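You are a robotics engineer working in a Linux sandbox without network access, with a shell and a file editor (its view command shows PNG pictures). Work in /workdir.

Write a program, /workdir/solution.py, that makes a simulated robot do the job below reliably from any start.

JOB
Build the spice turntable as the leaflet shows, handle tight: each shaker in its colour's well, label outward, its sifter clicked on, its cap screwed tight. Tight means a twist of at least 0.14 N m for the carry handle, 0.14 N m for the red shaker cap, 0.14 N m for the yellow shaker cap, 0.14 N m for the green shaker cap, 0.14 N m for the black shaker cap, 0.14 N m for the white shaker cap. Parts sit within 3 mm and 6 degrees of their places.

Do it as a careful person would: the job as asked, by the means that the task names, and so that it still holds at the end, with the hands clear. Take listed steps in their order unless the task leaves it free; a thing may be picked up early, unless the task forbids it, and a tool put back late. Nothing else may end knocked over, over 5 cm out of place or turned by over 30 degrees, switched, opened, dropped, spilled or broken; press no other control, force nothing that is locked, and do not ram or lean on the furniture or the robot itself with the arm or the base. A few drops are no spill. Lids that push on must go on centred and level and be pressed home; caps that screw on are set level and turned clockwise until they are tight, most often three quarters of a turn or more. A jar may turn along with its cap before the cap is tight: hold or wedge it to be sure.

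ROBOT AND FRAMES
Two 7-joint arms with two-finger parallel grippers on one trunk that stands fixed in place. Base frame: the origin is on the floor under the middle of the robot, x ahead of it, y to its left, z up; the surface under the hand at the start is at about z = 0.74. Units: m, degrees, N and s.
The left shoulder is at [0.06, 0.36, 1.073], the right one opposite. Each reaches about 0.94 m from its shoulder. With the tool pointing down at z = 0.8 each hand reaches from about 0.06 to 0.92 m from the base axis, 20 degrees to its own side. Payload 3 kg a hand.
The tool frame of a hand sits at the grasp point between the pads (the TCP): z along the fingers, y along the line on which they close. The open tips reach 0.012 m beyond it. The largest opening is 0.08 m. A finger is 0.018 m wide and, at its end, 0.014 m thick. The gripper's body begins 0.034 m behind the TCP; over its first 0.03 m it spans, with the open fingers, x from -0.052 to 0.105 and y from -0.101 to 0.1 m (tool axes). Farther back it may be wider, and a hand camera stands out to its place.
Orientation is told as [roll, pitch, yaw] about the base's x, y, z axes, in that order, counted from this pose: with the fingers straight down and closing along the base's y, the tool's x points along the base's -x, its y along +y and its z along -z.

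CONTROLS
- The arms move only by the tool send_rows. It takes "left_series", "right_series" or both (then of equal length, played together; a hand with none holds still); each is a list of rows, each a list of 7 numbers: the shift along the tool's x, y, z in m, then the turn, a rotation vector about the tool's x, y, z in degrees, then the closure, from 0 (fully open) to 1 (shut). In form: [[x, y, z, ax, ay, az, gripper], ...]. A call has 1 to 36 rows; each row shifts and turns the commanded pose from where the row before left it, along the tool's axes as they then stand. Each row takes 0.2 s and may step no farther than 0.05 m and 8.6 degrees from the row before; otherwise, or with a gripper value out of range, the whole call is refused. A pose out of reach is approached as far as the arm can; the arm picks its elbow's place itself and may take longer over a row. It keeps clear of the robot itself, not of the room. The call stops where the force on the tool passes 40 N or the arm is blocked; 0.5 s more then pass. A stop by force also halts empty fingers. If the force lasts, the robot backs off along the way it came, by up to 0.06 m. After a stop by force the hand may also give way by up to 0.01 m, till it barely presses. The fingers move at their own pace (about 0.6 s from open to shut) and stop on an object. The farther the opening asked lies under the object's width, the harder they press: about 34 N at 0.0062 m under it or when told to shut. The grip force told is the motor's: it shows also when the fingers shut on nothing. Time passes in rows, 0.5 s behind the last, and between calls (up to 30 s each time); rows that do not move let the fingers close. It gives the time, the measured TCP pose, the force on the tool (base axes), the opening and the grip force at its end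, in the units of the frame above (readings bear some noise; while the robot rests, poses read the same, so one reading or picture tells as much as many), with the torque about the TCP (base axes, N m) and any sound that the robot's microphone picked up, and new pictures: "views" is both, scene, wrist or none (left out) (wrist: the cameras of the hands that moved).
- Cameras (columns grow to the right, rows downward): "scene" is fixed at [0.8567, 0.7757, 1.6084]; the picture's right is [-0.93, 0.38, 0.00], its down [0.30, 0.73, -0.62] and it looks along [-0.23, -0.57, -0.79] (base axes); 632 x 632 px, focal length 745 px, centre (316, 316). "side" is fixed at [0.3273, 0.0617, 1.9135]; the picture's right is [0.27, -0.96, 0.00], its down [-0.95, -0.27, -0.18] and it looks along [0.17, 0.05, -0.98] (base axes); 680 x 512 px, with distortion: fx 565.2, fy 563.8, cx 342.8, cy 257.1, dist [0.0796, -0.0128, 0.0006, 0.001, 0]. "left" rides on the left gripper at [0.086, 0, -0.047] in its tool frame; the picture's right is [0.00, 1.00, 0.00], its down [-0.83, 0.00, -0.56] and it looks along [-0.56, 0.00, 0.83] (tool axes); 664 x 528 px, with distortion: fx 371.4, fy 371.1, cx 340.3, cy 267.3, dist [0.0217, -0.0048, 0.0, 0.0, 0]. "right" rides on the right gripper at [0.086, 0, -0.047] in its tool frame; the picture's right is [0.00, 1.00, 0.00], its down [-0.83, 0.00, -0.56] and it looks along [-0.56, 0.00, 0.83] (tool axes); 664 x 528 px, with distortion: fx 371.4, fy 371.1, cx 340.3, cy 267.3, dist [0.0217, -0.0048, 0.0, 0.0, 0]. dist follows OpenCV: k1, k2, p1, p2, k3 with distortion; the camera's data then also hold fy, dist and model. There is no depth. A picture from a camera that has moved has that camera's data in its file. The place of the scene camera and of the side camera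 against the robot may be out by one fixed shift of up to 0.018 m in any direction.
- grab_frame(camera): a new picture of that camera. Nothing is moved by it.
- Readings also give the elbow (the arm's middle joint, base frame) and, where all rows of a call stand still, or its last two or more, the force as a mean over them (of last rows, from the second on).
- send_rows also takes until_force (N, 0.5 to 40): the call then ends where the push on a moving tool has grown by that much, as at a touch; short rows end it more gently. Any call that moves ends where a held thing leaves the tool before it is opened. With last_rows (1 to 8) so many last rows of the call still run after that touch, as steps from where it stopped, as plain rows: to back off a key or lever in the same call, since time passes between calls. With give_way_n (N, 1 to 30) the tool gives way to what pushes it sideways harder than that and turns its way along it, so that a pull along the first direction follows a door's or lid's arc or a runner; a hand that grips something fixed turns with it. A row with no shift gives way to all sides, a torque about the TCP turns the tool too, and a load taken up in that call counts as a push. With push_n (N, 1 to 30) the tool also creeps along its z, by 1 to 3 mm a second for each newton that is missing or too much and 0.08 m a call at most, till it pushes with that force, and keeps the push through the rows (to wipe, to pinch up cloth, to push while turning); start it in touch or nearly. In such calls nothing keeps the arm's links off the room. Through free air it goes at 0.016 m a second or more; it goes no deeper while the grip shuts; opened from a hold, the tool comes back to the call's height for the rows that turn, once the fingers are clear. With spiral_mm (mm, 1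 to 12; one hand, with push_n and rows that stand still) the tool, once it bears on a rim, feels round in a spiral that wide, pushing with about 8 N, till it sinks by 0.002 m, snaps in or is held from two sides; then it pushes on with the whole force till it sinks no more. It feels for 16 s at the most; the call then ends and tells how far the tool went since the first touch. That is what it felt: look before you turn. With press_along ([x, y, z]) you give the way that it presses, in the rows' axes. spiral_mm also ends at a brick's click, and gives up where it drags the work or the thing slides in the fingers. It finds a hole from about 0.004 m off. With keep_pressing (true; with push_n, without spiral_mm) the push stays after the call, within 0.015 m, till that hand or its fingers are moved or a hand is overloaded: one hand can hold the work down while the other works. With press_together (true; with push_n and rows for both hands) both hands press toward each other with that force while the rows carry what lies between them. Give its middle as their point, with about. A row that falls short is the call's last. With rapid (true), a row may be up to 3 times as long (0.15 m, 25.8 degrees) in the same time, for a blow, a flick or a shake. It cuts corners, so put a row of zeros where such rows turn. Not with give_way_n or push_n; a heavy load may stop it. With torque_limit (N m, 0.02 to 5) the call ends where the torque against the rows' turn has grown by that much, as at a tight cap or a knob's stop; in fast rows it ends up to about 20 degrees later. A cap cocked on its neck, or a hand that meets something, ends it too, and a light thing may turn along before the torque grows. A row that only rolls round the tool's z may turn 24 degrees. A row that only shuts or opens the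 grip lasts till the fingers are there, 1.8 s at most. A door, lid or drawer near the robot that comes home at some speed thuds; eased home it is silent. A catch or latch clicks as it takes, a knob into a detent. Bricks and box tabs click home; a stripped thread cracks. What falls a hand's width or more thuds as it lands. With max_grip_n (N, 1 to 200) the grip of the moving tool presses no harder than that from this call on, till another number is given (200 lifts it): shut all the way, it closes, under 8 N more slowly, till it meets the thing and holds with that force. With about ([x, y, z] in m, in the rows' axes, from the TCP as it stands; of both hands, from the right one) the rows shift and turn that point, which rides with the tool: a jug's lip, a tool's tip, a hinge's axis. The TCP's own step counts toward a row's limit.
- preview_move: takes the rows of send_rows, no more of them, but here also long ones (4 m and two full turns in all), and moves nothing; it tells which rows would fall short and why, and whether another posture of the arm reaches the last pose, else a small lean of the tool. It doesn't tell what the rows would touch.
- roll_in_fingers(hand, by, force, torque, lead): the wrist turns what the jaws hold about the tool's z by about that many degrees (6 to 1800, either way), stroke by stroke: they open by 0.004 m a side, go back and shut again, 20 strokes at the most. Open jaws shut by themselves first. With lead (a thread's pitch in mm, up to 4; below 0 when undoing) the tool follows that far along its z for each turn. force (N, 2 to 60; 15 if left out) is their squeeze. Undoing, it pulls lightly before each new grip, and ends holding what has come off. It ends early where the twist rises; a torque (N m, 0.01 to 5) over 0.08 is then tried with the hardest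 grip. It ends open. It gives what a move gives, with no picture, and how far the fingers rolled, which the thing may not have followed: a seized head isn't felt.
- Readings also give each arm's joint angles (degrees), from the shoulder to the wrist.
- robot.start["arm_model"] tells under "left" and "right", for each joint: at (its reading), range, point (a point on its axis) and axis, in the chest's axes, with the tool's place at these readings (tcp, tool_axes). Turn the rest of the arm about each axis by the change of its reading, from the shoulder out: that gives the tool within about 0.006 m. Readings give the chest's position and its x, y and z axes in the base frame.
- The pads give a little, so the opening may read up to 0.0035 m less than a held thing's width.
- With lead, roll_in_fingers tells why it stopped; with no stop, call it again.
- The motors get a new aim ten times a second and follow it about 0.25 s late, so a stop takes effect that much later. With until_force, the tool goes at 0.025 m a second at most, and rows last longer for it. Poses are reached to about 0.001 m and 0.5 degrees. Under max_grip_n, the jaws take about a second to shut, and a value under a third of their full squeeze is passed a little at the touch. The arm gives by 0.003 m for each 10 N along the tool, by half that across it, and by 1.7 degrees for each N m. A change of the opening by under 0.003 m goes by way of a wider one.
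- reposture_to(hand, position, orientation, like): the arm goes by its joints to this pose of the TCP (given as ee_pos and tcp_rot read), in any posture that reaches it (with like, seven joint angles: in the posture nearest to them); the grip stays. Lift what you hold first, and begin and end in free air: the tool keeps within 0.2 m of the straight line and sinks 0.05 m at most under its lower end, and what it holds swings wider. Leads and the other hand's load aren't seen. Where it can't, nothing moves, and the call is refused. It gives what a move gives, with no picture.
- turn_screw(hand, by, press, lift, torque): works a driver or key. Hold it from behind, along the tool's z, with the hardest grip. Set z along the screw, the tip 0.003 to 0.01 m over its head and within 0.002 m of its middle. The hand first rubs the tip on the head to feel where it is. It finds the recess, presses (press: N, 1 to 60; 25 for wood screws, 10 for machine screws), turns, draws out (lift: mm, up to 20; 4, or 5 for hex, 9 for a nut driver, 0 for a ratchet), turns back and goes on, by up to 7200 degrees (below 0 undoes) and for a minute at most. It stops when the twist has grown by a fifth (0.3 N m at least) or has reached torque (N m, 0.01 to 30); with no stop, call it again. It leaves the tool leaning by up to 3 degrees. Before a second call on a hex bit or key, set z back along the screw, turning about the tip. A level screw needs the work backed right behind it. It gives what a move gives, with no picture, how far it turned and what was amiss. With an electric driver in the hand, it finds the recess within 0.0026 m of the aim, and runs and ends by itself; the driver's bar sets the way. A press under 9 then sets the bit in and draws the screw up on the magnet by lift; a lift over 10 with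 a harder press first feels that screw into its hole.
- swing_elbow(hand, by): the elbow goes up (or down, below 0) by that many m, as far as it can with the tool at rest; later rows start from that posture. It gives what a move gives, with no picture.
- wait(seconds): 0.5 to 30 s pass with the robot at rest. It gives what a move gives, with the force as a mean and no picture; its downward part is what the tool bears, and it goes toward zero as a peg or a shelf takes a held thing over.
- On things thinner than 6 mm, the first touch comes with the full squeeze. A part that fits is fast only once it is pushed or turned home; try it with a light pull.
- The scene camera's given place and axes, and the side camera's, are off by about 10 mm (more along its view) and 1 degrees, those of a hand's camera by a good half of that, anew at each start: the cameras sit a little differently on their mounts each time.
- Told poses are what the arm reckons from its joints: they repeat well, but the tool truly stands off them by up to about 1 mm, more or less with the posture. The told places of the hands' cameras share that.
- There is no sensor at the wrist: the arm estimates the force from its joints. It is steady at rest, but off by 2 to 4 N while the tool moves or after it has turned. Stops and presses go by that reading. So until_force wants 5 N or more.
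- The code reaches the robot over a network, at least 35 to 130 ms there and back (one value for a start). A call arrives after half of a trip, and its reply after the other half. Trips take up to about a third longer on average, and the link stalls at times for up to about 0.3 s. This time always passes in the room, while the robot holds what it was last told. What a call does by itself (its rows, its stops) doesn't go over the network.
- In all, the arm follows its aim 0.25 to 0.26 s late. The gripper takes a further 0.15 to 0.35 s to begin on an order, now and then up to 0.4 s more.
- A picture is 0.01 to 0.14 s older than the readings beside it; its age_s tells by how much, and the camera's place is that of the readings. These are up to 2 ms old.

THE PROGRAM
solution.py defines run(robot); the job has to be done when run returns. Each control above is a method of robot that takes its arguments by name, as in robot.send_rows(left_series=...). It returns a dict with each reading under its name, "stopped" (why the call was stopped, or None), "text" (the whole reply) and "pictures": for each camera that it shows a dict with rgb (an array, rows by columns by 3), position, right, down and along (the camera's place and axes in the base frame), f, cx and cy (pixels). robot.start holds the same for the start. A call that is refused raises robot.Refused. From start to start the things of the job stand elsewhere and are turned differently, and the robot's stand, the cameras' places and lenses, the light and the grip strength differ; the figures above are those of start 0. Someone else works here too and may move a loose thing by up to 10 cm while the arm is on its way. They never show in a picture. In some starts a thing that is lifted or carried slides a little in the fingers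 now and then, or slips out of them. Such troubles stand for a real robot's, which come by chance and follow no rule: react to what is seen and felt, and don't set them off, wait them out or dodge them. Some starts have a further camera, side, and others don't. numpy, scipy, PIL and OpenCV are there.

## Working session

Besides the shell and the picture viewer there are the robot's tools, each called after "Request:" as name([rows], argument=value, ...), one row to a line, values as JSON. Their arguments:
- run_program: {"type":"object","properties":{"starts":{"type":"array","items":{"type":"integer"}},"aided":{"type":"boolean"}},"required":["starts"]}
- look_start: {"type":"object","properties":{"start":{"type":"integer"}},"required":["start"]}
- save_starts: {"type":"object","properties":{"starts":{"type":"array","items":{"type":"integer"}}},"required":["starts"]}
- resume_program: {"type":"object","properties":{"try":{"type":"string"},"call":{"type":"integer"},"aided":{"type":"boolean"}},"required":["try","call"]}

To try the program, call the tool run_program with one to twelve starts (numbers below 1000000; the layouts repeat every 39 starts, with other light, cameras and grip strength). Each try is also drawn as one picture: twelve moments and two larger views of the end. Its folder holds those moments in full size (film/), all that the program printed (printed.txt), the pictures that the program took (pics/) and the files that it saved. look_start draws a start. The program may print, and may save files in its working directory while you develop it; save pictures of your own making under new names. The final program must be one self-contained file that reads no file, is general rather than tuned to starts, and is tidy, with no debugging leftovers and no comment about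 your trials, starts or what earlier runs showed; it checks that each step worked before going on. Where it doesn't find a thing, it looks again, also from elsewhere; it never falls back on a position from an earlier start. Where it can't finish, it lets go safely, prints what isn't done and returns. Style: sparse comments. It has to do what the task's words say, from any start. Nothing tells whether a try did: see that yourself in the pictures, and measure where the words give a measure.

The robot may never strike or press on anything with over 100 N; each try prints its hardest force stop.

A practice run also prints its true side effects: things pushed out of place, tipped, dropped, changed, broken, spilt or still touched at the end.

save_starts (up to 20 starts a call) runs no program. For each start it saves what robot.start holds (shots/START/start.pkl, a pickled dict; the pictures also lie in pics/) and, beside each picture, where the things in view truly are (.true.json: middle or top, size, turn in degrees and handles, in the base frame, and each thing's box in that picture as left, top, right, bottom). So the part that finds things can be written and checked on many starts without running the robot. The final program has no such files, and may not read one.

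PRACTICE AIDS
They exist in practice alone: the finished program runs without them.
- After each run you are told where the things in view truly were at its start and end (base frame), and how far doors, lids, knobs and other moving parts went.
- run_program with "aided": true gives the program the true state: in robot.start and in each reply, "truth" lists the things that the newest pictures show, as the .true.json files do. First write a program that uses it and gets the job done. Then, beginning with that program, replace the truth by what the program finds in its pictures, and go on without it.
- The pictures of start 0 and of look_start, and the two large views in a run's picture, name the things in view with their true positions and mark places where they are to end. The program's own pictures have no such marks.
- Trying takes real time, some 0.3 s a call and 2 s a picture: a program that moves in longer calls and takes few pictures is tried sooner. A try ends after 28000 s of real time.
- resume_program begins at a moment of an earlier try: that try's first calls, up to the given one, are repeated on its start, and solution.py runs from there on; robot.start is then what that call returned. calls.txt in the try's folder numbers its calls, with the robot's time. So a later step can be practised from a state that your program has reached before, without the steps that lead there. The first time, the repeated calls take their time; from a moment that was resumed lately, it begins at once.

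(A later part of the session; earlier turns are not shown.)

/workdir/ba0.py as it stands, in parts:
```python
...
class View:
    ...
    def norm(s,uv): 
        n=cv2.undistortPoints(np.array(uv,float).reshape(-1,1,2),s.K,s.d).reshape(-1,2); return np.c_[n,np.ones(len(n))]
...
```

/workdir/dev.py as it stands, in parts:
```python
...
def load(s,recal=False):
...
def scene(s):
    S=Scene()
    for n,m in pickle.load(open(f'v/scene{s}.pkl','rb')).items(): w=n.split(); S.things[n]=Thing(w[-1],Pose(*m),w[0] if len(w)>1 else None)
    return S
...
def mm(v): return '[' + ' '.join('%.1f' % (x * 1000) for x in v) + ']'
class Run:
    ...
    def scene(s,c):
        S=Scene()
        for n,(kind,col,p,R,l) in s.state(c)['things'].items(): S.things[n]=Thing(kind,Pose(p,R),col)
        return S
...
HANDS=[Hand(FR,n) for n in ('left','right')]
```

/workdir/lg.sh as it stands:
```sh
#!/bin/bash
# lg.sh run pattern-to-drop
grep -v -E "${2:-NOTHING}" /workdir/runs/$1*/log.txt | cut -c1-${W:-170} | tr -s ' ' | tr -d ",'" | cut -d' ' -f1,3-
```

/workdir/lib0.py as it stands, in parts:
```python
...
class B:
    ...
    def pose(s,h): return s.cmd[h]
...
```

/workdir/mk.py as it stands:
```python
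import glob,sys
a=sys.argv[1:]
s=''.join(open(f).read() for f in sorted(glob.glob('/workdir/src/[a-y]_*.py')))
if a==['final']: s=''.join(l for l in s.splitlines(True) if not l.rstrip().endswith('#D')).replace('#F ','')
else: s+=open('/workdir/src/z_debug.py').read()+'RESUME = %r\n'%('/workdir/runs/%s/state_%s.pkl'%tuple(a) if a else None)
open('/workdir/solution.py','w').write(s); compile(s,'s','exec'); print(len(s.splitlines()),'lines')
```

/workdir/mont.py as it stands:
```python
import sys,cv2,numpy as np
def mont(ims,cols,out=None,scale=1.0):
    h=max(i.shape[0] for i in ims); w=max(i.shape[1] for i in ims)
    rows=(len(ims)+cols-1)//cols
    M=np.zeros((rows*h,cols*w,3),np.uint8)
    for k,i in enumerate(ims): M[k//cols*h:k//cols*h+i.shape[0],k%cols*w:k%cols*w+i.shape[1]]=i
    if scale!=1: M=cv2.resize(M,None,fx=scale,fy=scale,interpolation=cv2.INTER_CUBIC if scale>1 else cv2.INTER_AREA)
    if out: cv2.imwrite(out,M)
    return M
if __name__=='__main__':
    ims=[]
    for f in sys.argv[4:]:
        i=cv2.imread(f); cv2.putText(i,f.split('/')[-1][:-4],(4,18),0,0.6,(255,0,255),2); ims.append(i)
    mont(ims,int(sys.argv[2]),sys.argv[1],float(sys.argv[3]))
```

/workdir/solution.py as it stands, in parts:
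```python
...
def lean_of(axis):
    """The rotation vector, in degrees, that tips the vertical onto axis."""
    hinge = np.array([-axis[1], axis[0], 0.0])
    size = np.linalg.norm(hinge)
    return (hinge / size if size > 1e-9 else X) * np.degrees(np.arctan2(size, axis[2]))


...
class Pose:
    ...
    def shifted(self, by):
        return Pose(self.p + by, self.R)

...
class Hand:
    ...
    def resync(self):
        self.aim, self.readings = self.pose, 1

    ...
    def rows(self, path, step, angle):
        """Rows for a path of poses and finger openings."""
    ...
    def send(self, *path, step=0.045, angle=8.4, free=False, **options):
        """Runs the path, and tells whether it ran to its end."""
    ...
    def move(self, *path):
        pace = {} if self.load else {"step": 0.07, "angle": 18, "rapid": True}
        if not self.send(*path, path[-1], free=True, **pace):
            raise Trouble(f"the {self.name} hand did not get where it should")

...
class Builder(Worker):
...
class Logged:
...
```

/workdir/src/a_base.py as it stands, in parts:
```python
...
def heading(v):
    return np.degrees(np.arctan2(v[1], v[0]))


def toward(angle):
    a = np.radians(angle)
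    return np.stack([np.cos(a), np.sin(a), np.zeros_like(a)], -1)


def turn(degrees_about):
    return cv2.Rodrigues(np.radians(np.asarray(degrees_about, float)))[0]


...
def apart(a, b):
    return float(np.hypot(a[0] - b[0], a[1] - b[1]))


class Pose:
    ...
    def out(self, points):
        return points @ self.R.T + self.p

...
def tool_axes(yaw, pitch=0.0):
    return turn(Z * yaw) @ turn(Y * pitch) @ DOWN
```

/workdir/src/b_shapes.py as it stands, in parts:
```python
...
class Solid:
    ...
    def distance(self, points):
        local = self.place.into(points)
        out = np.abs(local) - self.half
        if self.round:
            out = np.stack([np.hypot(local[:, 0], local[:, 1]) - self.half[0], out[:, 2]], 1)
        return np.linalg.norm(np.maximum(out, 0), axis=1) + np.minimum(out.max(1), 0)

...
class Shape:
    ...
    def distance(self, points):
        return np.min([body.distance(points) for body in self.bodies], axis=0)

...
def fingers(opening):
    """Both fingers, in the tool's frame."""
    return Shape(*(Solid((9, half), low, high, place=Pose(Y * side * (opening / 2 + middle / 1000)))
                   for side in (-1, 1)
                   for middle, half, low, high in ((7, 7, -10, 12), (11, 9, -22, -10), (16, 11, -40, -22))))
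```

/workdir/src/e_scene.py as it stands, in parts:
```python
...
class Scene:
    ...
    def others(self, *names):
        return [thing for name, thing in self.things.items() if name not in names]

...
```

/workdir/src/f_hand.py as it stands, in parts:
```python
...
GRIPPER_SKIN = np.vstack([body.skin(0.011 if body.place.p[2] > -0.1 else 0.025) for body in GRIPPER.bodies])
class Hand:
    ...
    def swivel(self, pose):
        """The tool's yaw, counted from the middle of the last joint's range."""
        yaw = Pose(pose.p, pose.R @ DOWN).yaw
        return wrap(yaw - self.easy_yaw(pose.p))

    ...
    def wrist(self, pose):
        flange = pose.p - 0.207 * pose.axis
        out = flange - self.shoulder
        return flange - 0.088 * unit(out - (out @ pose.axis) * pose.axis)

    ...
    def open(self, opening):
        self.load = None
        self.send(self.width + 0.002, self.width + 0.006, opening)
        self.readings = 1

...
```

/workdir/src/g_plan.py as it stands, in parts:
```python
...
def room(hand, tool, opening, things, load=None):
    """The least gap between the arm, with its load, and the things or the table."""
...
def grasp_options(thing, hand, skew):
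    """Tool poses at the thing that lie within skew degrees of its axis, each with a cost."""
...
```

Request:
run_program(starts=[4,6,7,9,10,13,15,16], aided=true)

```text
start 4: the program ran to its end; ended at 1200 s after 953 calls; force stops 0; side effects: none; picture: runs/041_start4/film.png
truly, at the start (base frame, m): turntable foot middle [0.74, 0.22, 0.784], turned -90.0 degrees; bearing ring middle [0.719, 0.352, 0.756], turned -88.0 degrees; turntable deck middle [0.735, 0.498, 0.766], turned -90.0 degrees; chili shaker middle [0.506, 0.302, 0.781], turned -55.0 degrees; mustard shaker middle [0.567, 0.406, 0.793], turned -163.0 degrees; dill shaker middle [0.614, 0.16, 0.793], turned -112.0 degrees; pepper shaker middle [0.616, 0.236, 0.793], turned -55.0 degrees; garlic shaker middle [0.656, -0.004, 0.793], turned 37.0 degrees; red sifter middle [0.49, -0.043, 0.744], turned 42.0 degrees; red shaker cap middle [0.522, 0.05, 0.756], turned 2.0 degrees; yellow sifter middle [0.583, -0.041, 0.756], turned -32.0 degrees; yellow shaker cap middle [0.734, -0.182, 0.75], turned 21.0 degrees; green sifter middle [0.737, 0.036, 0.756], turned 151.0 degrees; green shaker cap middle [0.795, 0.09, 0.762], turned -90.0 degrees; black sifter middle [0.802, -0.019, 0.756], turned 68.0 degrees; black shaker cap middle [0.657, -0.174, 0.757], turned 43.0 degrees
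truly, at the end (base frame, m): turntable foot middle [0.741, 0.221, 0.784], turned -90.0 degrees; bearing ring middle [0.741, 0.22, 0.774], turned -105.0 degrees; turntable deck middle [0.741, 0.221, 0.793], turned -130.0 degrees; chili shaker middle [0.693, 0.261, 0.827], turned -132.0 degrees; mustard shaker middle [0.688, 0.189, 0.827], turned -61.0 degrees; dill shaker middle [0.755, 0.161, 0.827], turned 12.0 degrees; pepper shaker middle [0.802, 0.216, 0.827], turned 83.0 degrees; garlic shaker middle [0.764, 0.279, 0.827], turned 156.0 degrees; red sifter middle [0.693, 0.261, 0.867], turned 0.0 degrees; red shaker cap middle [0.693, 0.261, 0.864], turned -144.0 degrees; yellow sifter middle [0.688, 0.189, 0.867], turned -43.0 degrees; yellow shaker cap middle [0.688, 0.189, 0.864], turned -41.0 degrees; green sifter middle [0.755, 0.161, 0.867], turned 109.0 degrees; green shaker cap middle [0.755, 0.161, 0.864], turned -173.0 degrees; black sifter middle [0.802, 0.216, 0.867], turned 131.0 degrees; black shaker cap middle [0.802, 0.216, 0.864], turned 10.0 degrees
The turntable is built.
sim 1199.4 real 2270 cpu 80 calls 953

start 6: the program ran to its end; ended at 1026 s after 866 calls; force stops 0; side effects: none; picture: runs/041_start6/film.png
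truly, at the start (base frame, m): turntable foot middle [0.69, 0.27, 0.784], turned -90.0 degrees; bearing ring middle [0.523, 0.434, 0.756], turned 141.0 degrees; turntable deck middle [0.721, 0.629, 0.766], turned 178.0 degrees; chili shaker middle [0.608, 0.387, 0.793], turned 52.0 degrees; mustard shaker middle [0.413, 0.122, 0.761], turned 97.0 degrees; dill shaker middle [0.608, 0.142, 0.793], turned 51.0 degrees; pepper shaker middle [0.445, 0.215, 0.781], turned 16.0 degrees; garlic shaker middle [0.677, 0.039, 0.793], turned 86.0 degrees; red sifter middle [0.532, 0.244, 0.756], turned -145.0 degrees; red shaker cap middle [0.471, -0.119, 0.75], turned -135.0 degrees; yellow sifter middle [0.536, -0.067, 0.756], turned -39.0 degrees; yellow shaker cap middle [0.654, -0.158, 0.75], turned -116.0 degrees; green sifter middle [0.624, -0.02, 0.756], turned -23.0 degrees; green shaker cap middle [0.685, 0.143, 0.762], turned -62.0 degrees; black sifter middle [0.751, 0.061, 0.756], turned -145.0 degrees; black shaker cap middle [0.811, -0.013, 0.75], turned -123.0 degrees
truly, at the end (base frame, m): turntable foot middle [0.689, 0.271, 0.784], turned -92.0 degrees; bearing ring middle [0.69, 0.27, 0.774], turned 168.0 degrees; turntable deck middle [0.69, 0.271, 0.793], turned 135.0 degrees; chili shaker middle [0.734, 0.315, 0.827], turned 133.0 degrees; mustard shaker middle [0.662, 0.327, 0.827], turned -155.0 degrees; dill shaker middle [0.629, 0.262, 0.827], turned -83.0 degrees; pepper shaker middle [0.68, 0.21, 0.827], turned -11.0 degrees; garlic shaker middle [0.745, 0.243, 0.827], turned 62.0 degrees; red sifter middle [0.734, 0.315, 0.867], turned 169.0 degrees; red shaker cap middle [0.734, 0.315, 0.864], turned -134.0 degrees; yellow sifter middle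 [0.662, 0.327, 0.867], turned -12.0 degrees; yellow shaker cap middle [0.662, 0.327, 0.864], turned -162.0 degrees; green sifter middle [0.629, 0.262, 0.867], turned -23.0 degrees; green shaker cap middle [0.629, 0.262, 0.864], turned 109.0 degrees; black sifter middle [0.68, 0.21, 0.867], turned -130.0 degrees; black shaker cap middle [0.68, 0.21, 0.864], turned 113.0 degrees
The turntable is built.
sim 1026.3 real 2215 cpu 102 calls 866

start 7: the program ran to its end; ended at 1304 s after 1048 calls; force stops 0; side effects: none; picture: runs/041_start7/film.png
truly, at the start (base frame, m): turntable foot middle [0.69, 0.17, 0.784], turned -90.0 degrees; bearing ring middle [0.74, 0.305, 0.756], turned -90.0 degrees; turntable deck middle [0.744, 0.526, 0.766], turned 67.0 degrees; chili shaker middle [0.492, 0.394, 0.793], turned 41.0 degrees; mustard shaker middle [0.59, 0.039, 0.793], turned 36.0 degrees; dill shaker middle [0.705, -0.273, 0.781], turned -22.0 degrees; pepper shaker middle [0.436, 0.142, 0.781], turned 174.0 degrees; garlic shaker middle [0.513, 0.11, 0.793], turned 18.0 degrees; red sifter middle [0.579, 0.173, 0.756], turned -14.0 degrees; red shaker cap middle [0.464, 0.019, 0.75], turned -54.0 degrees; yellow sifter middle [0.862, -0.091, 0.744], turned -152.0 degrees; yellow shaker cap middle [0.437, -0.12, 0.75], turned 146.0 degrees; green sifter middle [0.579, -0.247, 0.744], turned 93.0 degrees; green shaker cap middle [0.755, 0.044, 0.762], turned -78.0 degrees; black sifter middle [0.627, -0.184, 0.756], turned -141.0 degrees; black shaker cap middle [0.492, -0.248, 0.75], turned 100.0 degrees
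truly, at the end (base frame, m): turntable foot middle [0.689, 0.17, 0.784], turned -91.0 degrees; turntable deck middle [0.689, 0.171, 0.793], turned 20.0 degrees; chili shaker middle [0.711, 0.112, 0.827], turned 19.0 degrees; mustard shaker middle [0.751, 0.173, 0.827], turned 90.0 degrees; dill shaker middle [0.706, 0.231, 0.827], turned 163.0 degrees; pepper shaker middle [0.638, 0.205, 0.827], turned -125.0 degrees; garlic shaker middle [0.641, 0.132, 0.827], turned -53.0 degrees; red sifter middle [0.711, 0.112, 0.867], turned 52.0 degrees; red shaker cap middle [0.711, 0.112, 0.864], turned 169.0 degrees; yellow sifter middle [0.751, 0.173, 0.867], turned -57.0 degrees; yellow shaker cap middle [0.751, 0.173, 0.864], turned 159.0 degrees; green sifter middle [0.706, 0.231, 0.867], turned 146.0 degrees; green shaker cap middle [0.706, 0.231, 0.864], turned 159.0 degrees; black sifter middle [0.638, 0.205, 0.867], turned -122.0 degrees; black shaker cap middle [0.638, 0.205, 0.864], turned 45.0 degrees; white sifter middle [0.641, 0.132, 0.867], turned 79.0 degrees
The turntable is built.
sim 1304.4 real 2518 cpu 88 calls 1048

start 9: the program ran to its end; ended at 1010 s after 877 calls; force stops 0; side effects: none; picture: runs/041_start9/film.png
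truly, at the start (base frame, m): turntable foot middle [0.74, 0.27, 0.784], turned -90.0 degrees; bearing ring middle [0.79, 0.405, 0.756], turned -90.0 degrees; turntable deck middle [0.756, 0.605, 0.766], turned -174.0 degrees; chili shaker middle [0.632, 0.415, 0.793], turned 160.0 degrees; mustard shaker middle [0.603, 0.496, 0.793], turned 91.0 degrees; dill shaker middle [0.643, 0.14, 0.793], turned 176.0 degrees; pepper shaker middle [0.514, 0.155, 0.781], turned 96.0 degrees; garlic shaker middle [0.609, -0.003, 0.793], turned -76.0 degrees; red sifter middle [0.639, -0.068, 0.756], turned -93.0 degrees; red shaker cap middle [0.791, 0.122, 0.762], turned -111.0 degrees; yellow sifter middle [0.542, -0.036, 0.756], turned -81.0 degrees; yellow shaker cap middle [0.751, -0.085, 0.762], turned -177.0 degrees; green sifter middle [0.494, 0.038, 0.744], turned 143.0 degrees; green shaker cap middle [0.653, -0.151, 0.75], turned 58.0 degrees; black sifter middle [0.735, 0.003, 0.756], turned 91.0 degrees; black shaker cap middle [0.754, -0.156, 0.75], turned 12.0 degrees
truly, at the end (base frame, m): turntable foot middle [0.735, 0.27, 0.784], turned -91.0 degrees; bearing ring middle [0.735, 0.27, 0.774], turned -94.0 degrees; turntable deck middle [0.735, 0.271, 0.793], turned 141.0 degrees; chili shaker middle [0.774, 0.319, 0.827], turned 141.0 degrees; mustard shaker middle [0.701, 0.322, 0.827], turned -148.0 degrees; dill shaker middle [0.675, 0.254, 0.827], turned -75.0 degrees; pepper shaker middle [0.732, 0.209, 0.827], turned -3.0 degrees; garlic shaker middle [0.793, 0.248, 0.827], turned 69.0 degrees; red sifter middle [0.774, 0.319, 0.867], turned -84.0 degrees; red shaker cap middle [0.774, 0.319, 0.864], turned 131.0 degrees; yellow sifter middle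 [0.701, 0.322, 0.867], turned -61.0 degrees; yellow shaker cap middle [0.701, 0.322, 0.864], turned 128.0 degrees; green sifter middle [0.675, 0.254, 0.867], turned 119.0 degrees; green shaker cap middle [0.675, 0.254, 0.864], turned 12.0 degrees; black sifter middle [0.732, 0.209, 0.867], turned 97.0 degrees; black shaker cap middle [0.617, 0.05, 0.762], turned 25.0 degrees
Stopped: the deck is not where it was
Not fitted: black cap, white cap, handle
sim 1010.0 real 1944 cpu 95 calls 877

start 10: the program ran to its end; ended at 1302 s after 1114 calls; force stops 0; side effects: none; picture: runs/041_start10/film.png
truly, at the start (base frame, m): turntable foot middle [0.734, 0.044, 0.784], turned 85.0 degrees; bearing ring middle [0.804, 0.2, 0.756], turned 147.0 degrees; turntable deck middle [0.649, 0.375, 0.766], turned 66.0 degrees; chili shaker middle [0.559, 0.152, 0.793], turned 84.0 degrees; mustard shaker middle [0.608, -0.101, 0.793], turned -176.0 degrees; dill shaker middle [0.504, -0.132, 0.781], turned 65.0 degrees; pepper shaker middle [0.622, 0.162, 0.793], turned 2.0 degrees; garlic shaker middle [0.558, -0.343, 0.781], turned 126.0 degrees; red sifter middle [0.483, -0.239, 0.744], turned -128.0 degrees; red shaker cap middle [0.785, -0.132, 0.762], turned -15.0 degrees; yellow sifter middle [0.887, -0.236, 0.744], turned 19.0 degrees; yellow shaker cap middle [0.865, -0.322, 0.75], turned 83.0 degrees; green sifter middle [0.631, -0.206, 0.756], turned -45.0 degrees; green shaker cap middle [0.805, -0.212, 0.762], turned 11.0 degrees; black sifter middle [0.674, -0.11, 0.756], turned 105.0 degrees; black shaker cap middle [0.659, -0.322, 0.758], turned -80.0 degrees
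truly, at the end (base frame, m): turntable foot middle [0.735, 0.044, 0.784], turned 85.0 degrees; bearing ring middle [0.736, 0.043, 0.774], turned 142.0 degrees; turntable deck middle [0.736, 0.044, 0.793], turned 113.0 degrees; chili shaker middle [0.794, 0.068, 0.827], turned 113.0 degrees; mustard shaker middle [0.732, 0.105, 0.827], turned -175.0 degrees; dill shaker middle [0.676, 0.058, 0.827], turned -105.0 degrees; pepper shaker middle [0.704, -0.01, 0.827], turned -33.0 degrees; garlic shaker middle [0.777, -0.003, 0.827], turned 40.0 degrees; red sifter middle [0.794, 0.068, 0.867], turned 51.0 degrees; red shaker cap middle [0.794, 0.068, 0.864], turned -143.0 degrees; yellow sifter middle [0.732, 0.105, 0.867], turned 12.0 degrees; yellow shaker cap middle [0.732, 0.105, 0.864], turned -8.0 degrees; green sifter middle [0.676, 0.058, 0.867], turned 131.0 degrees; green shaker cap middle [0.676, 0.058, 0.864], turned -63.0 degrees; black sifter middle [0.704, -0.01, 0.867], turned -109.0 degrees; black shaker cap middle [0.704, -0.01, 0.864], turned -144.0 degrees
The turntable is built.
sim 1301.7 real 2591 cpu 104 calls 1114

start 13: the program ran to its end; ended at 1034 s after 858 calls; force stops 0; side effects: none; picture: runs/041_start13/film.png
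truly, at the start (base frame, m): turntable foot middle [0.69, 0.17, 0.784], turned -90.0 degrees; bearing ring middle [0.67, 0.313, 0.756], turned -14.0 degrees; turntable deck middle [0.636, 0.503, 0.766], turned 124.0 degrees; chili shaker middle [0.522, -0.067, 0.793], turned 68.0 degrees; mustard shaker middle [0.46, 0.089, 0.781], turned -20.0 degrees; dill shaker middle [0.457, 0.242, 0.781], turned 23.0 degrees; pepper shaker middle [0.529, 0.338, 0.793], turned -177.0 degrees; garlic shaker middle [0.511, -0.188, 0.793], turned 13.0 degrees; red sifter middle [0.718, -0.269, 0.744], turned -103.0 degrees; red shaker cap middle [0.61, -0.262, 0.75], turned -157.0 degrees; yellow sifter middle [0.456, 0.168, 0.744], turned -106.0 degrees; yellow shaker cap middle [0.739, -0.168, 0.762], turned 79.0 degrees; green sifter middle [0.658, -0.141, 0.756], turned -89.0 degrees; green shaker cap middle [0.642, -0.053, 0.762], turned -149.0 degrees; black sifter middle [0.646, 0.011, 0.756], turned 107.0 degrees; black shaker cap middle [0.839, -0.095, 0.75], turned -96.0 degrees
truly, at the end (base frame, m): turntable foot middle [0.69, 0.171, 0.784], turned -91.0 degrees; bearing ring middle [0.691, 0.17, 0.774], turned -13.0 degrees; turntable deck middle [0.69, 0.171, 0.793], turned 76.0 degrees; chili shaker middle [0.751, 0.156, 0.827], turned 74.0 degrees; mustard shaker middle [0.723, 0.224, 0.827], turned 146.0 degrees; dill shaker middle [0.65, 0.218, 0.827], turned -142.0 degrees; pepper shaker middle [0.633, 0.147, 0.827], turned -70.0 degrees; garlic shaker middle [0.695, 0.109, 0.827], turned 3.0 degrees; red sifter middle [0.751, 0.156, 0.867], turned -75.0 degrees; red shaker cap middle [0.751, 0.156, 0.864], turned -179.0 degrees; yellow sifter middle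 [0.723, 0.224, 0.867], turned -161.0 degrees; yellow shaker cap middle [0.723, 0.224, 0.864], turned 41.0 degrees; green sifter middle [0.65, 0.218, 0.867], turned -77.0 degrees; green shaker cap middle [0.65, 0.218, 0.864], turned 150.0 degrees; black sifter middle [0.633, 0.147, 0.867], turned -16.0 degrees; black shaker cap middle [0.633, 0.147, 0.864], turned 106.0 degrees
The turntable is built.
sim 1034.2 real 2170 cpu 78 calls 858

start 15: the program ran to its end; ended at 1119 s after 998 calls; force stops 0; side effects: none; picture: runs/041_start15/film.png
truly, at the start (base frame, m): turntable foot middle [0.79, 0.22, 0.784], turned -90.0 degrees; bearing ring middle [0.84, 0.355, 0.756], turned -90.0 degrees; turntable deck middle [0.709, 0.547, 0.766], turned 131.0 degrees; chili shaker middle [0.526, 0.011, 0.761], turned 21.0 degrees; mustard shaker middle [0.593, 0.12, 0.793], turned 64.0 degrees; dill shaker middle [0.605, 0.327, 0.793], turned 128.0 degrees; pepper shaker middle [0.567, 0.189, 0.781], turned -6.0 degrees; garlic shaker middle [0.86, -0.047, 0.793], turned -1.0 degrees; red sifter middle [0.74, -0.012, 0.756], turned 153.0 degrees; red shaker cap middle [0.702, -0.143, 0.762], turned 79.0 degrees; yellow sifter middle [0.6, -0.164, 0.752], turned -101.0 degrees; yellow shaker cap middle [0.753, 0.084, 0.762], turned 151.0 degrees; green sifter middle [0.687, -0.225, 0.744], turned -54.0 degrees; green shaker cap middle [0.834, 0.062, 0.762], turned -160.0 degrees; black sifter middle [0.634, -0.071, 0.756], turned 109.0 degrees; black shaker cap middle [0.551, -0.076, 0.75], turned -18.0 degrees
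truly, at the end (base frame, m): turntable foot middle [0.812, 0.17, 0.784], turned -96.0 degrees; bearing ring middle [0.812, 0.17, 0.774], turned -91.0 degrees; turntable deck middle [0.811, 0.17, 0.793], turned 11.0 degrees; chili shaker middle [0.823, 0.108, 0.827], turned 11.0 degrees; mustard shaker middle [0.873, 0.162, 0.827], turned 83.0 degrees; dill shaker middle [0.838, 0.225, 0.827], turned 155.0 degrees; pepper shaker middle [0.765, 0.212, 0.827], turned -134.0 degrees; garlic shaker middle [0.757, 0.14, 0.827], turned -59.0 degrees; red sifter middle [0.823, 0.108, 0.867], turned -64.0 degrees; red shaker cap middle [0.702, -0.143, 0.762], turned 79.0 degrees; yellow sifter middle [0.873, 0.162, 0.867], turned -31.0 degrees; yellow shaker cap middle [0.448, 0.278, 0.75], turned -176.0 degrees; green sifter middle [0.838, 0.225, 0.867], turned -18.0 degrees; green shaker cap middle [0.45, -0.161, 0.75], turned 110.0 degrees; black sifter middle [0.765, 0.212, 0.867], turned 113.0 degrees; black shaker cap middle [0.765, 0.212, 0.864], turned -140.0 degrees
Stopped: the deck is not where it was
Not fitted: red cap, yellow cap, green cap, white cap, handle
sim 1119.3 real 1828 cpu 114 calls 998

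start 16: the program ran to its end; ended at 534 s after 507 calls; force stops 0; side effects: none; picture: runs/041_start16/film.png
truly, at the start (base frame, m): turntable foot middle [0.69, 0.22, 0.784], turned -90.0 degrees; bearing ring middle [0.526, 0.463, 0.756], turned -106.0 degrees; turntable deck middle [0.691, 0.586, 0.766], turned -83.0 degrees; chili shaker middle [0.61, -0.008, 0.793], turned 6.0 degrees; mustard shaker middle [0.697, 0.432, 0.793], turned 121.0 degrees; dill shaker middle [0.551, 0.181, 0.793], turned -4.0 degrees; pepper shaker middle [0.442, 0.122, 0.781], turned -29.0 degrees; garlic shaker middle [0.432, 0.045, 0.761], turned -5.0 degrees; red sifter middle [0.607, -0.154, 0.756], turned 110.0 degrees; red shaker cap middle [0.535, 0.113, 0.762], turned 117.0 degrees; yellow sifter middle [0.725, -0.066, 0.756], turned 114.0 degrees; yellow shaker cap middle [0.764, 0.082, 0.762], turned -167.0 degrees; green sifter middle [0.893, -0.082, 0.744], turned -58.0 degrees; green shaker cap middle [0.449, 0.225, 0.75], turned -43.0 degrees; black sifter middle [0.35, 0.062, 0.744], turned 100.0 degrees; black shaker cap middle [0.789, -0.085, 0.762], turned 63.0 degrees
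truly, at the end (base frame, m): turntable foot middle [0.69, 0.22, 0.784], turned -90.0 degrees; bearing ring middle [0.691, 0.22, 0.774], turned -90.0 degrees; turntable deck middle [0.69, 0.22, 0.793], turned -105.0 degrees; chili shaker middle [0.63, 0.236, 0.827], turned -106.0 degrees; mustard shaker middle [0.656, 0.167, 0.827], turned -33.0 degrees; dill shaker middle [0.729, 0.171, 0.827], turned 39.0 degrees; pepper shaker middle [0.749, 0.241, 0.827], turned 111.0 degrees; garlic shaker middle [0.687, 0.281, 0.827], turned -177.0 degrees; red sifter middle [0.63, 0.236, 0.867], turned 170.0 degrees; red shaker cap middle [0.535, 0.113, 0.762], turned 117.0 degrees; yellow sifter middle [0.656, 0.167, 0.867], turned -171.0 degrees; yellow shaker cap middle [0.43, 0.36, 0.75], turned 178.0 degrees; green sifter middle [0.893, -0.082, 0.744], turned -58.0 degrees; green shaker cap middle [0.449, 0.225, 0.75], turned -43.0 degrees; black sifter middle [0.35, 0.062, 0.744], turned 100.0 degrees; black shaker cap middle [0.69, -0.021, 0.762], turned 78.0 degrees
Stopped: there is no way to take hold of the green sifter
Not fitted: green sifter, black sifter, red cap, yellow cap, green cap, black cap, white cap, handle
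sim 533.5 real 843 cpu 68 calls 507
```

```bash
cd /workdir; for s in 4 6 7 9 10 13 15 16; do echo == $s; grep -E "TROUBLE|HEARD|CLINGS|SLID" runs/041_start$s/log.txt | cut -c1-130 | tr -s ' '| cut -d' ' -f1,3- | head -8; done; echo; ./lg.sh 041_start9 "press|shut|above|down |preview|confirm" | grep -B14 -A8 -m1 "TROUBLE the deck"
```

```text
== 4
305 TROUBLE the yellow shaker was not where it should be
== 6
== 7
408 hold green shaker [-0.5 -0.2 0.0] [-1.3 -0.8 -0.5] [ 0.1 -0.8 -3.3] 0.56 0.46 true-seen ('[1.4 -0.3 1.0]', 0) SLID
== 9
688 TROUBLE the deck is not where it was
717 TROUBLE the deck is not where it was
746 hold black cap [-0.2 0.4 -0.1] [-0.1 -0.5 2.3] [ 0. 0.5 -0. ] 0.74 0.86 true-seen ('[1.5 -0.4 0.0]', 0) SLID
746 TROUBLE the deck is not where it was
748 hold black cap [0.1 0.5 -2.3] [0.1 -0.6 2.3] [ 0. 0.4 -0. ] 0.74 0.9 true-seen ('[1.1 0.6 -0.0]', 0) SLID
775 TROUBLE the deck is not where it was
804 TROUBLE the deck is not where it was
833 TROUBLE the deck is not where it was
== 10
151 TROUBLE the ring was not where it should be
565 hold green sifter [-0.1 0.3 -0.0] [-0.9 0.1 3.4] [-0. -0.9 -0. ] 0.83 0.87 true-seen ('[0.5 -0.2 -0.4]', 0) SLID
== 13
146 hold deck [-0.2 0.0 -0.1] [0.1 0.2 3.2] [ 0. 0. -0.2] 0.83 0.81 true-seen ('[0.9 -0.7 -0.4]', 0) SLID
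258 hold black shaker [-0.4 0.6 -0.3] [-3.9 -0.4 -2.4] [-0. 0.6 1.3] 0.58 0.48 true-seen ('[4.6 -0.3 2.6]', 0) SLID
== 15
94 TROUBLE the foot was moved while it was measured
261 hold ring [-0.3 0.0 -0.8] [0.2 0.1 3.0] [-0. -0. -0.] 0.83 0.87 true-seen ('[-0.3 0.1 0.4]', 0) SLID
809 TROUBLE the deck is not where it was
838 TROUBLE the deck is not where it was
867 TROUBLE the deck is not where it was
896 TROUBLE the deck is not where it was
925 TROUBLE the deck is not where it was
954 hold white cap [-0.0 -0.2 -0.2] [-0.3 0.7 2.2] [-0. 0.6 0. ] 0.89 0.87 true-seen None SLID
== 16
200 hold red shaker [-0.5 0.5 -0.3] [2.7 -0.3 -1.3] [-0. 3.5 -0.2] 0.64 0.6 true-seen ('[0.6 -0.2 1.1]', 0) SLID
438 hold white sifter [0.3 0.1 -2.6] [-0.9 0.3 2.8] [0. 7.3 0. ] 0.64 0.58 true-seen None SLID
498 TROUBLE there is no way to take hold of the green sifter
499 TROUBLE there is no way to take hold of the green sifter
500 TROUBLE there is no way to take hold of the green sifter
501 TROUBLE there is no way to take hold of the green sifter
501 TROUBLE there is no way to take hold of the green sifter
501 TROUBLE there is no way to take hold of the green sifter

641 follow [8.3 -6.0 -0.1] red cap [0.775 0.32 0.864] tilt 0 match 0.72 err [0.9 0.9 0.4] tilt 0 dyaw 0
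642 let go [-0.5 4.9 7.7] 0.84 ([-1.1 -0.1 0.3] 0) 
643 checkpoint
647 pick black cap right tool [ 0.754 -0.155 0.755] swivel -1 lean [-0. -0. 0.] open 0.058
653 seen False black cap [ 0.754 -0.157 0.75 ] tilt 0 match 0.84 err [0.2 -0.5 0.2] tilt 0 dyaw 0
659 hold black cap [1.3 -0.2 -0.7] [-0.3 0.0 -0.2] [-0. -0.1 0. ] 0.72 0.78 true-seen ([-1.2 0.2 1.0] 0) 
665 landed 1.1
667 let go [0.7 -0.3 3.6] 0.83 ([-0.7 0.7 1.1] 0) 
670 stop right [3.6 0.3 1.0] [-0.2 -0.1 0.4] [-3.9 0. 4.4]
671 pick black cap left tool [ 0.66 -0.068 0.767] swivel 6 lean [0. 0. 0.] open 0.058
673 stop left [-0.1 -3.1 -0.5] [ 0.1 -0.1 0.1] [ 7.4 -0.6 -0.5]
677 seen False black cap [ 0.661 -0.066 0.762] tilt 0 match 0.85 err [0.9 0.5 -0.1] tilt 0 dyaw 0
688 hold black cap [-0.3 0.3 -0.1] [-0.1 -0.5 -0.2] [-0. 0.1 -0. ] 0.81 0.76 true-seen ([1.0 0.2 0.4] 0) 
688 base deck [-2.4 2.8 0.0] -0.4 0.27 2
688 TROUBLE the deck is not where it was
690 hold black cap [0.1 0.5 0.2] [-0.0 -0.7 -0.2] [ 0. 0.2 -0. ] 0.81 0.85 true-seen ([0.8 -0.3 0.1] 0) 
696 landed 0.2
698 let go [-0.5 0.2 5.7] 0.9 ([0.0 -0.6 -0.2] 0) 
700 pick black cap left tool [ 0.62 -0.029 0.767] swivel 5 lean [0. 0. 0.] open 0.058
706 seen False black cap [ 0.622 -0.027 0.762] tilt 0 match 0.86 err [0.6 0.6 -0.1] tilt 0 dyaw 0
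717 hold black cap [-0.2 0.2 -0.3] [-0.2 -0.3 -0.1] [-0. 0.1 -0. ] 0.69 0.83 true-seen ([1.0 -0.0 0.6] 0) 
717 base deck [-2.5 2.8 0.0] -0.5 0.26 2
717 TROUBLE the deck is not where it was
```

```bash
cd /workdir && ./lg.sh 041_start15 "press|shut|above|down |preview|confirm" | grep -B22 -A4 -m1 "TROUBLE the deck"
```

```text
734 true deck [0.816 0.183 0.793] tilt 0 match 0.80 err [-0.1 0.6 0.4] tilt 0 dyaw 0
734 base black sifter [-0.1 -0.6 -0.0] -0.0 0.71 2
734 true black sifter [0.757 0.202 0.867] tilt 0 match 0.74 err [-0.6 0.7 -0.0] tilt 0 dyaw -0
741 stroke to -135 turned 268 twist 0.00 True ([0.758 0.202 0.867] 158.0 0 -109.0 35.0)
742 follow [0.3 1.0 -3.3] black cap [0.758 0.203 0.867] tilt 0 match 0.92 err [-0.3 0.7 -0.3] tilt 0 dyaw 0
747 stroke to -112 turned 515 twist 0.00 True ([0.758 0.203 0.865] -89.0 0 -112.0 34.0)
748 follow [-0.0 1.2 -1.9] black cap [0.758 0.204 0.865] tilt 0 match 0.85 err [-0.3 0.9 -0.3] tilt 0 dyaw -0
754 stroke to 18 turned 551 twist 0.32 True ([0.759 0.208 0.864] -124.0 0 -118.0 29.0)
755 follow [1.1 4.4 0.0] black cap [0.759 0.208 0.865] tilt 0 match 0.88 err [-0.2 0.3 0.8] tilt 0 dyaw -0
761 stroke to 14 turned 586 twist 0.52 True ([0.765 0.212 0.864] -140.0 0 -134.0 11.0)
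762 follow [2.1 6.3 0.2] black cap [0.761 0.215 0.865] tilt 0 match 0.49 err [-4.1 2.6 1.0] tilt 0 dyaw -0
763 let go [-1.8 3.1 4.1] 0.78 ([-0.6 -0.6 1.0] 0) 
764 checkpoint
768 pick white cap right tool [ 0.86 -0.203 0.756] swivel 3 lean [ 17. -10. 0.] open 0.058
774 seen False white cap [ 0.861 -0.202 0.751] tilt 0 match 0.74
780 hold white cap [0.2 -0.2 0.1] [0.0 0.1 -0.3] [ 0. 0. -0.1] 0.92 0.86 true-seen None 
786 landed 0.3
788 let go [0.2 0.3 5.2] 0.89 None 
792 pick white cap left tool [ 0.67 -0. 0.767] swivel 1 lean [0. 0. 0.] open 0.058
798 seen False white cap [0.67 0.002 0.762] tilt 0 match 0.91
809 hold white cap [-0.1 -0.2 -0.2] [-0.3 0.6 -0.5] [-0. 0.4 0. ] 0.89 0.8 true-seen None 
809 base deck [-0.7 -0.6 -0.0] -9.0 0.18 2
809 TROUBLE the deck is not where it was
811 hold white cap [0.3 -0.6 0.5] [-0.1 0.3 -0.4] [-0. 0.4 0. ] 0.89 0.74 true-seen None 
817 landed 0.6
819 let go [-0.0 -0.0 4.1] 0.9 None 
821 pick white cap left tool [0.63 0.04 0.767] swivel -1 lean [0. 0. 0.] open 0.058
```

```bash
cd /workdir && for s in 4 6 7 9 10 13 15; do echo -n "$s: "; grep stroke runs/041_start$s/log.txt | awk '$9!="0.00"{printf "%s:%s ", $7,$9}'; echo; done; python3 -c "
import cv2
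im=cv2.imread('runs/041_start10/film.png'); print(im.shape); h=im.shape[0]
cv2.imwrite('v/p.png',im[int(h*.5):])"
```

```text
4: 551:0.43 551:0.06 586:0.48 551:0.39 550:0.29 586:0.34 551:0.40 1445:0.45 
6: 551:0.41 551:0.37 550:0.50 550:0.46 551:0.52 1445:0.36 
7: 231:-0.07 484:-0.02 551:0.45 551:0.32 587:0.37 510:0.03 546:0.55 550:0.48 277:0.06 551:0.29 586:0.28 560:-0.04 712:-0.01 1446:0.19 1481:0.41 
9: 550:0.41 551:0.38 551:0.18 585:0.75 
10: 551:0.24 586:0.40 551:0.21 586:0.39 551:0.35 551:0.27 586:0.35 550:0.50 1446:0.21 1481:0.21 
13: 551:0.39 551:0.37 551:0.51 549:0.79 550:0.52 1445:0.59 
15: 551:0.32 586:0.52 
(1000, 1280, 3)
```

View /workdir/v/p.png

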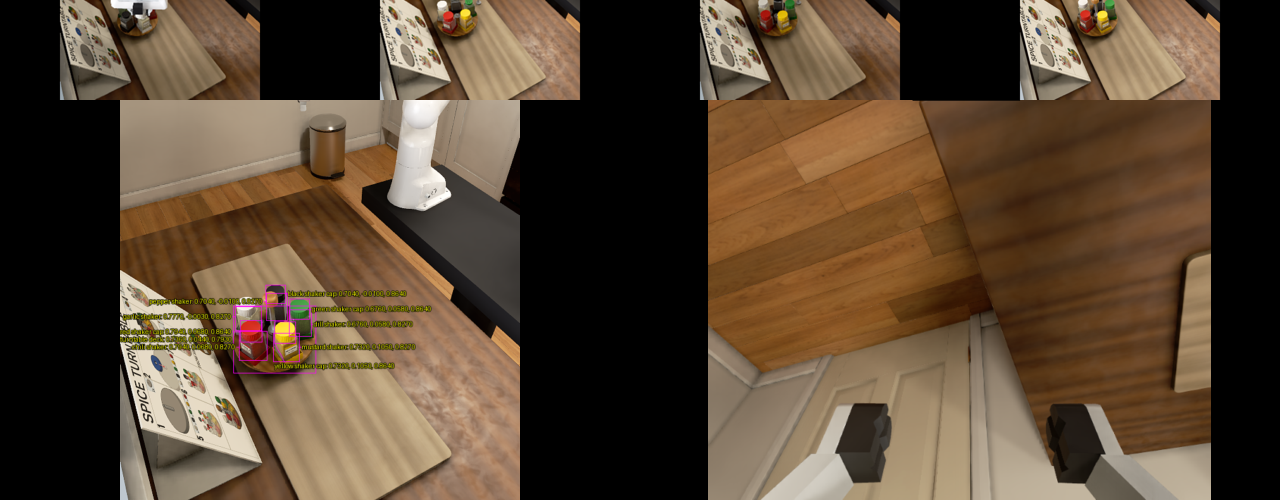

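```bash
cd /workdir && ./lg.sh 041_start16 "press|shut|above|down |confirm|hold|base|true|seen|let go" | tail -22 | head -14| cut -c1-200; cat > t1.py <<'E'
from dev import *
from collections import Counter
r=Run('041_start16'); S=r.scene(490); t=S['green sifter']; print(S['leaflet'].pose.p,S['board'].pose.p, t.pose.p, t.pose.tilt)
S.things.pop('black cap')
for h in HANDS:
    opts=sorted(grasp_options(t,h,76),key=itemgetter(0)); print(h.name,len(opts)); C=Counter()
    for c,hh,tool in opts:
        why='self' if t.distance(tool.out(GRIPPER_SKIN)).min()<.002 else 'table' if room(h,tool,.04,[])<.001 else next((o.name for o in S.others(t.name) if room(h,tool,.04,[o])<.001),'ok')
        C[round(180-tool.tilt),why]+=1
    print(sorted(C.items()))
E
python3 t1.py
```

```text
343 follow [0.9 -0.5 0.3] black shaker [0.749 0.242 0.827] tilt 0 match 0.55 err [0.2 0.6 0.2] tilt 0 dyaw 1
343 checkpoint
344 pick red sifter left tool [ 0.607 -0.154 0.765] swivel -2 lean [-0. -0. 0.] open 0.05
369 follow [0.0 0.4 -0.2] red sifter [0.631 0.236 0.866] tilt 0 match 0.93 err [0.5 -0.1 -0.8] tilt 0 dyaw -0
369 checkpoint
371 untwist right [-84. -46. 46. 151. 34. 69. -42.]
373 now [-48. -34. 14. 154. 9. 59. -21.]
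375 pick yellow sifter right tool [ 0.725 -0.066 0.765] swivel -39 lean [-0. -0. 0.] open 0.05
393 landed 0.0
399 pick yellow sifter left tool [ 0.67 -0.04 0.765] swivel 3 lean [0. 0. 0.] open 0.05
424 follow [0.1 -0.2 -0.1] yellow sifter [0.658 0.167 0.866] tilt 0 match 0.95 err [0.6 0.1 -0.6] tilt 0 dyaw -0
424 checkpoint
426 pick white sifter left tool [ 0.473 -0.105 0.762] swivel -88 lean [ -1. -24. 0.] open 0.05
444 landed -0.1
[0.8961 0.2044 0.8663] [0.6401 0.22   0.7396] [ 0.8932 -0.0825  0.7396] 0.0003199983945508631
left 0
[]
right 0
[]
```

```bash
cd /workdir && cat > t1.py <<'E'
from dev import *
h=HANDS[1]; p=np.array([.893,-.0825,.745]); d=heading(p-h.shoulder); print(apart(p,h.shoulder), np.linalg.norm(p-h.shoulder))
r=Run('041_start16'); S=r.scene(490); t=S['green sifter']
for pitch in range(20,75,5):
    out=[]
    for flip in (0,180):
        R=turn(toward(d+90)*-pitch)@tool_axes(d+flip); tool=Pose(p-R[:,2]*.0085,R)
        tips=tool.out(fingers(.05).skin)[:,2].min(); body=tool.out(GRIPPER_SKIN)[:,2].min()
        out.append((round(np.linalg.norm(h.wrist(tool)-h.shoulder),3), round(h.swivel(tool)), mm([tips-.74,body-.74])))
    print(pitch,out)
import re
far=[]
for f in glob.glob('shots/*/pics/*scene*.true.json')+glob.glob('shots/*/*scene*.true.json'):
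    T=json.load(open(f)); T=T['things'] if isinstance(T,dict) else T
    for t in T:
        c=t.get('centre') or t.get('middle')
        if 'board' in t['name'] or 'leaflet' in t['name']: continue
        dd=min(apart(c,h.shoulder) for h in HANDS)
        if dd>.81: far.append((round(dd,3),f.split('/')[1],t['name'],c))
for x in sorted(far)[::-1]: print(x)
E
python3 t1.py
```

```text
0.8780064065825488 0.9372722389999609
20 [(np.float64(0.738), -45, '[-1.4 8.7]'), (np.float64(0.738), 135, '[-1.4 37.5]')]
25 [(np.float64(0.727), -45, '[-2.0 -1.3]'), (np.float64(0.727), 135, '[-2.0 31.5]')]
30 [(np.float64(0.718), -45, '[-2.5 -11.2]'), (np.float64(0.718), 135, '[-2.5 25.3]')]
35 [(np.float64(0.712), -45, '[-3.0 -21.0]'), (np.float64(0.712), 135, '[-3.0 19.0]')]
40 [(np.float64(0.707), -45, '[-3.5 -30.6]'), (np.float64(0.707), 135, '[-3.5 12.6]')]
45 [(np.float64(0.705), -45, '[-3.8 -39.9]'), (np.float64(0.705), 135, '[-3.8 6.1]')]
50 [(np.float64(0.705), -45, '[-4.1 -48.9]'), (np.float64(0.705), 135, '[-4.1 -0.4]')]
55 [(np.float64(0.707), -45, '[-4.4 -57.5]'), (np.float64(0.707), 135, '[-4.4 -6.9]')]
60 [(np.float64(0.712), -45, '[-4.5 -65.5]'), (np.float64(0.712), 135, '[-4.5 -13.3]')]
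65 [(np.float64(0.719), -45, '[-4.6 -73.1]'), (np.float64(0.719), 135, '[-4.6 -20.4]')]
70 [(np.float64(0.726), -45, '[-4.7 -80.1]'), (np.float64(0.726), 135, '[-4.7 -33.7]')]
(0.878, '16', 'green sifter', [0.893, -0.082, 0.744])
(0.874, '11', 'black sifter', [0.894, -0.099, 0.744])
(0.859, '15', 'garlic shaker', [0.86, -0.047, 0.793])
(0.852, '14', 'black shaker cap', [0.884, -0.145, 0.762])
(0.849, '8', 'green sifter', [0.858, -0.071, 0.744])
(0.848, '3', 'red sifter', [0.883, -0.157, 0.744])
(0.846, '7', 'yellow sifter', [0.862, -0.091, 0.744])
(0.845, '17', 'green shaker cap', [0.886, -0.181, 0.75])
(0.842, '14', 'green sifter', [0.901, -0.325, 0.744])
(0.836, '10', 'yellow sifter', [0.887, -0.236, 0.744])
(0.829, '15', 'green shaker cap', [0.834, 0.062, 0.762])
(0.827, '6', 'black shaker cap', [0.811, -0.013, 0.75])
(0.823, '13', 'black shaker cap', [0.839, -0.095, 0.75])
(0.822, '12', 'garlic shaker', [0.873, -0.241, 0.781])
(0.817, '4', 'black sifter', [0.802, -0.019, 0.756])
(0.812, '12', 'red shaker cap', [0.789, 0.003, 0.762])
```

```bash
cd /workdir && python3 mk.py && cat >> solution.py <<'E'

def run(robot):
    robot = Logged(robot); b = Builder(robot); h = b.hands[1]
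    b.hands[0].move(b.hands[0].rest)
    p0 = np.array([.87, -.55, .80]); d = heading(p0 - h.shoulder); R = turn(toward(d + 90) * -45) @ tool_axes(d + 180)
    def tool(dist):
        t = Pose(p0, R)
        for i in range(5): t = t.shifted(toward(d) * (dist - np.linalg.norm(h.wrist(t) - h.shoulder)))
        return t
    h.move(tool(.66).shifted(Z * .15)); h.move(tool(.70))
    for dist in (.704, .706, .708, .71, .712, .715, .72):
        t = tool(dist); rows = h.rows([t], .2, 40)[0]; r = robot.preview_move(right_series=rows)['text'][:110]
        h.send(t, t); print(dist, mm(h.pose.p - t.p), lean_of(-h.pose.axis).round(1), h.joints.round(), h.stopped[:60], r); h.resync()
E
```

```text
1799 lines
```

Request:
run_program(starts=[16], aided=true)

```text
start 16: the program ran to its end; ended at 14 s after 17 calls; force stops 0; side effects: none; picture: runs/042_start16/film.png
truly, at the start (base frame, m): turntable foot middle [0.69, 0.22, 0.784], turned -90.0 degrees; bearing ring middle [0.526, 0.463, 0.756], turned -106.0 degrees; turntable deck middle [0.691, 0.586, 0.766], turned -83.0 degrees; chili shaker middle [0.61, -0.008, 0.793], turned 6.0 degrees; mustard shaker middle [0.697, 0.432, 0.793], turned 121.0 degrees; dill shaker middle [0.551, 0.181, 0.793], turned -4.0 degrees; pepper shaker middle [0.442, 0.122, 0.781], turned -29.0 degrees; garlic shaker middle [0.432, 0.045, 0.761], turned -5.0 degrees; red sifter middle [0.607, -0.154, 0.756], turned 110.0 degrees; red shaker cap middle [0.535, 0.113, 0.762], turned 117.0 degrees; yellow sifter middle [0.725, -0.066, 0.756], turned 114.0 degrees; yellow shaker cap middle [0.764, 0.082, 0.762], turned -167.0 degrees; green sifter middle [0.893, -0.082, 0.744], turned -58.0 degrees; green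 shaker cap middle [0.449, 0.225, 0.75], turned -43.0 degrees; black sifter middle [0.35, 0.062, 0.744], turned 100.0 degrees; black shaker cap middle [0.789, -0.085, 0.762], turned 63.0 degrees
truly, at the end (base frame, m): turntable foot middle [0.69, 0.22, 0.784], turned -90.0 degrees; bearing ring middle [0.526, 0.463, 0.756], turned -106.0 degrees; turntable deck middle [0.691, 0.586, 0.766], turned -83.0 degrees; chili shaker middle [0.61, -0.008, 0.793], turned 6.0 degrees; mustard shaker middle [0.697, 0.432, 0.793], turned 121.0 degrees; dill shaker middle [0.551, 0.181, 0.793], turned -4.0 degrees; pepper shaker middle [0.442, 0.122, 0.781], turned -29.0 degrees; garlic shaker middle [0.432, 0.045, 0.761], turned -5.0 degrees; red sifter middle [0.607, -0.154, 0.756], turned 110.0 degrees; red shaker cap middle [0.535, 0.113, 0.762], turned 117.0 degrees; yellow sifter middle [0.725, -0.066, 0.756], turned 114.0 degrees; yellow shaker cap middle [0.764, 0.082, 0.762], turned -167.0 degrees; green sifter middle [0.893, -0.082, 0.744], turned -58.0 degrees; green shaker cap middle [0.449, 0.225, 0.75], turned -43.0 degrees; black sifter middle [0.35, 0.062, 0.744], turned 100.0 degrees; black shaker cap middle [0.789, -0.085, 0.762], turned 63.0 degrees
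0.704 [-0.4 -0.2 -0.5] [-10.1 -43.7   0. ] [ -21.   79.   12.   49.  -30.    9. -162.]  every row is in reach
0.706 [0.5 -0.4 0.7] [-10.8 -43.9   0. ] [ -20.   80.   11.   47.  -30.    9. -162.]  every row is in reach
0.708 [-0.2 -0.2 0.0] [-10.1 -43.7   0. ] [ -21.   81.   13.   45.  -30.   10. -164.]  every row is in reach
0.71 [-0.3 0.3 -0.4] [-10.1 -43.7   0. ] [ -21.   82.   14.   43.  -30.   11. -165.]  every row is in reach
0.712 [0.1 0.1 0.1] [-10.1 -43.7   0. ] [ -21.   83.   14.   41.  -29.   12. -166.]  every row is in reach
0.715 [-0.0 0.3 0.3] [-10.4 -44.    0. ] [ -20.   85.   15.   38.  -29.   14. -167.]  every row is in reach
0.72 [-2.1 -0.9 0.2] [-10.5 -43.6   0. ] [ -14.   87.    3.   33.   -6.   15. -177.]  every row is in reach
```

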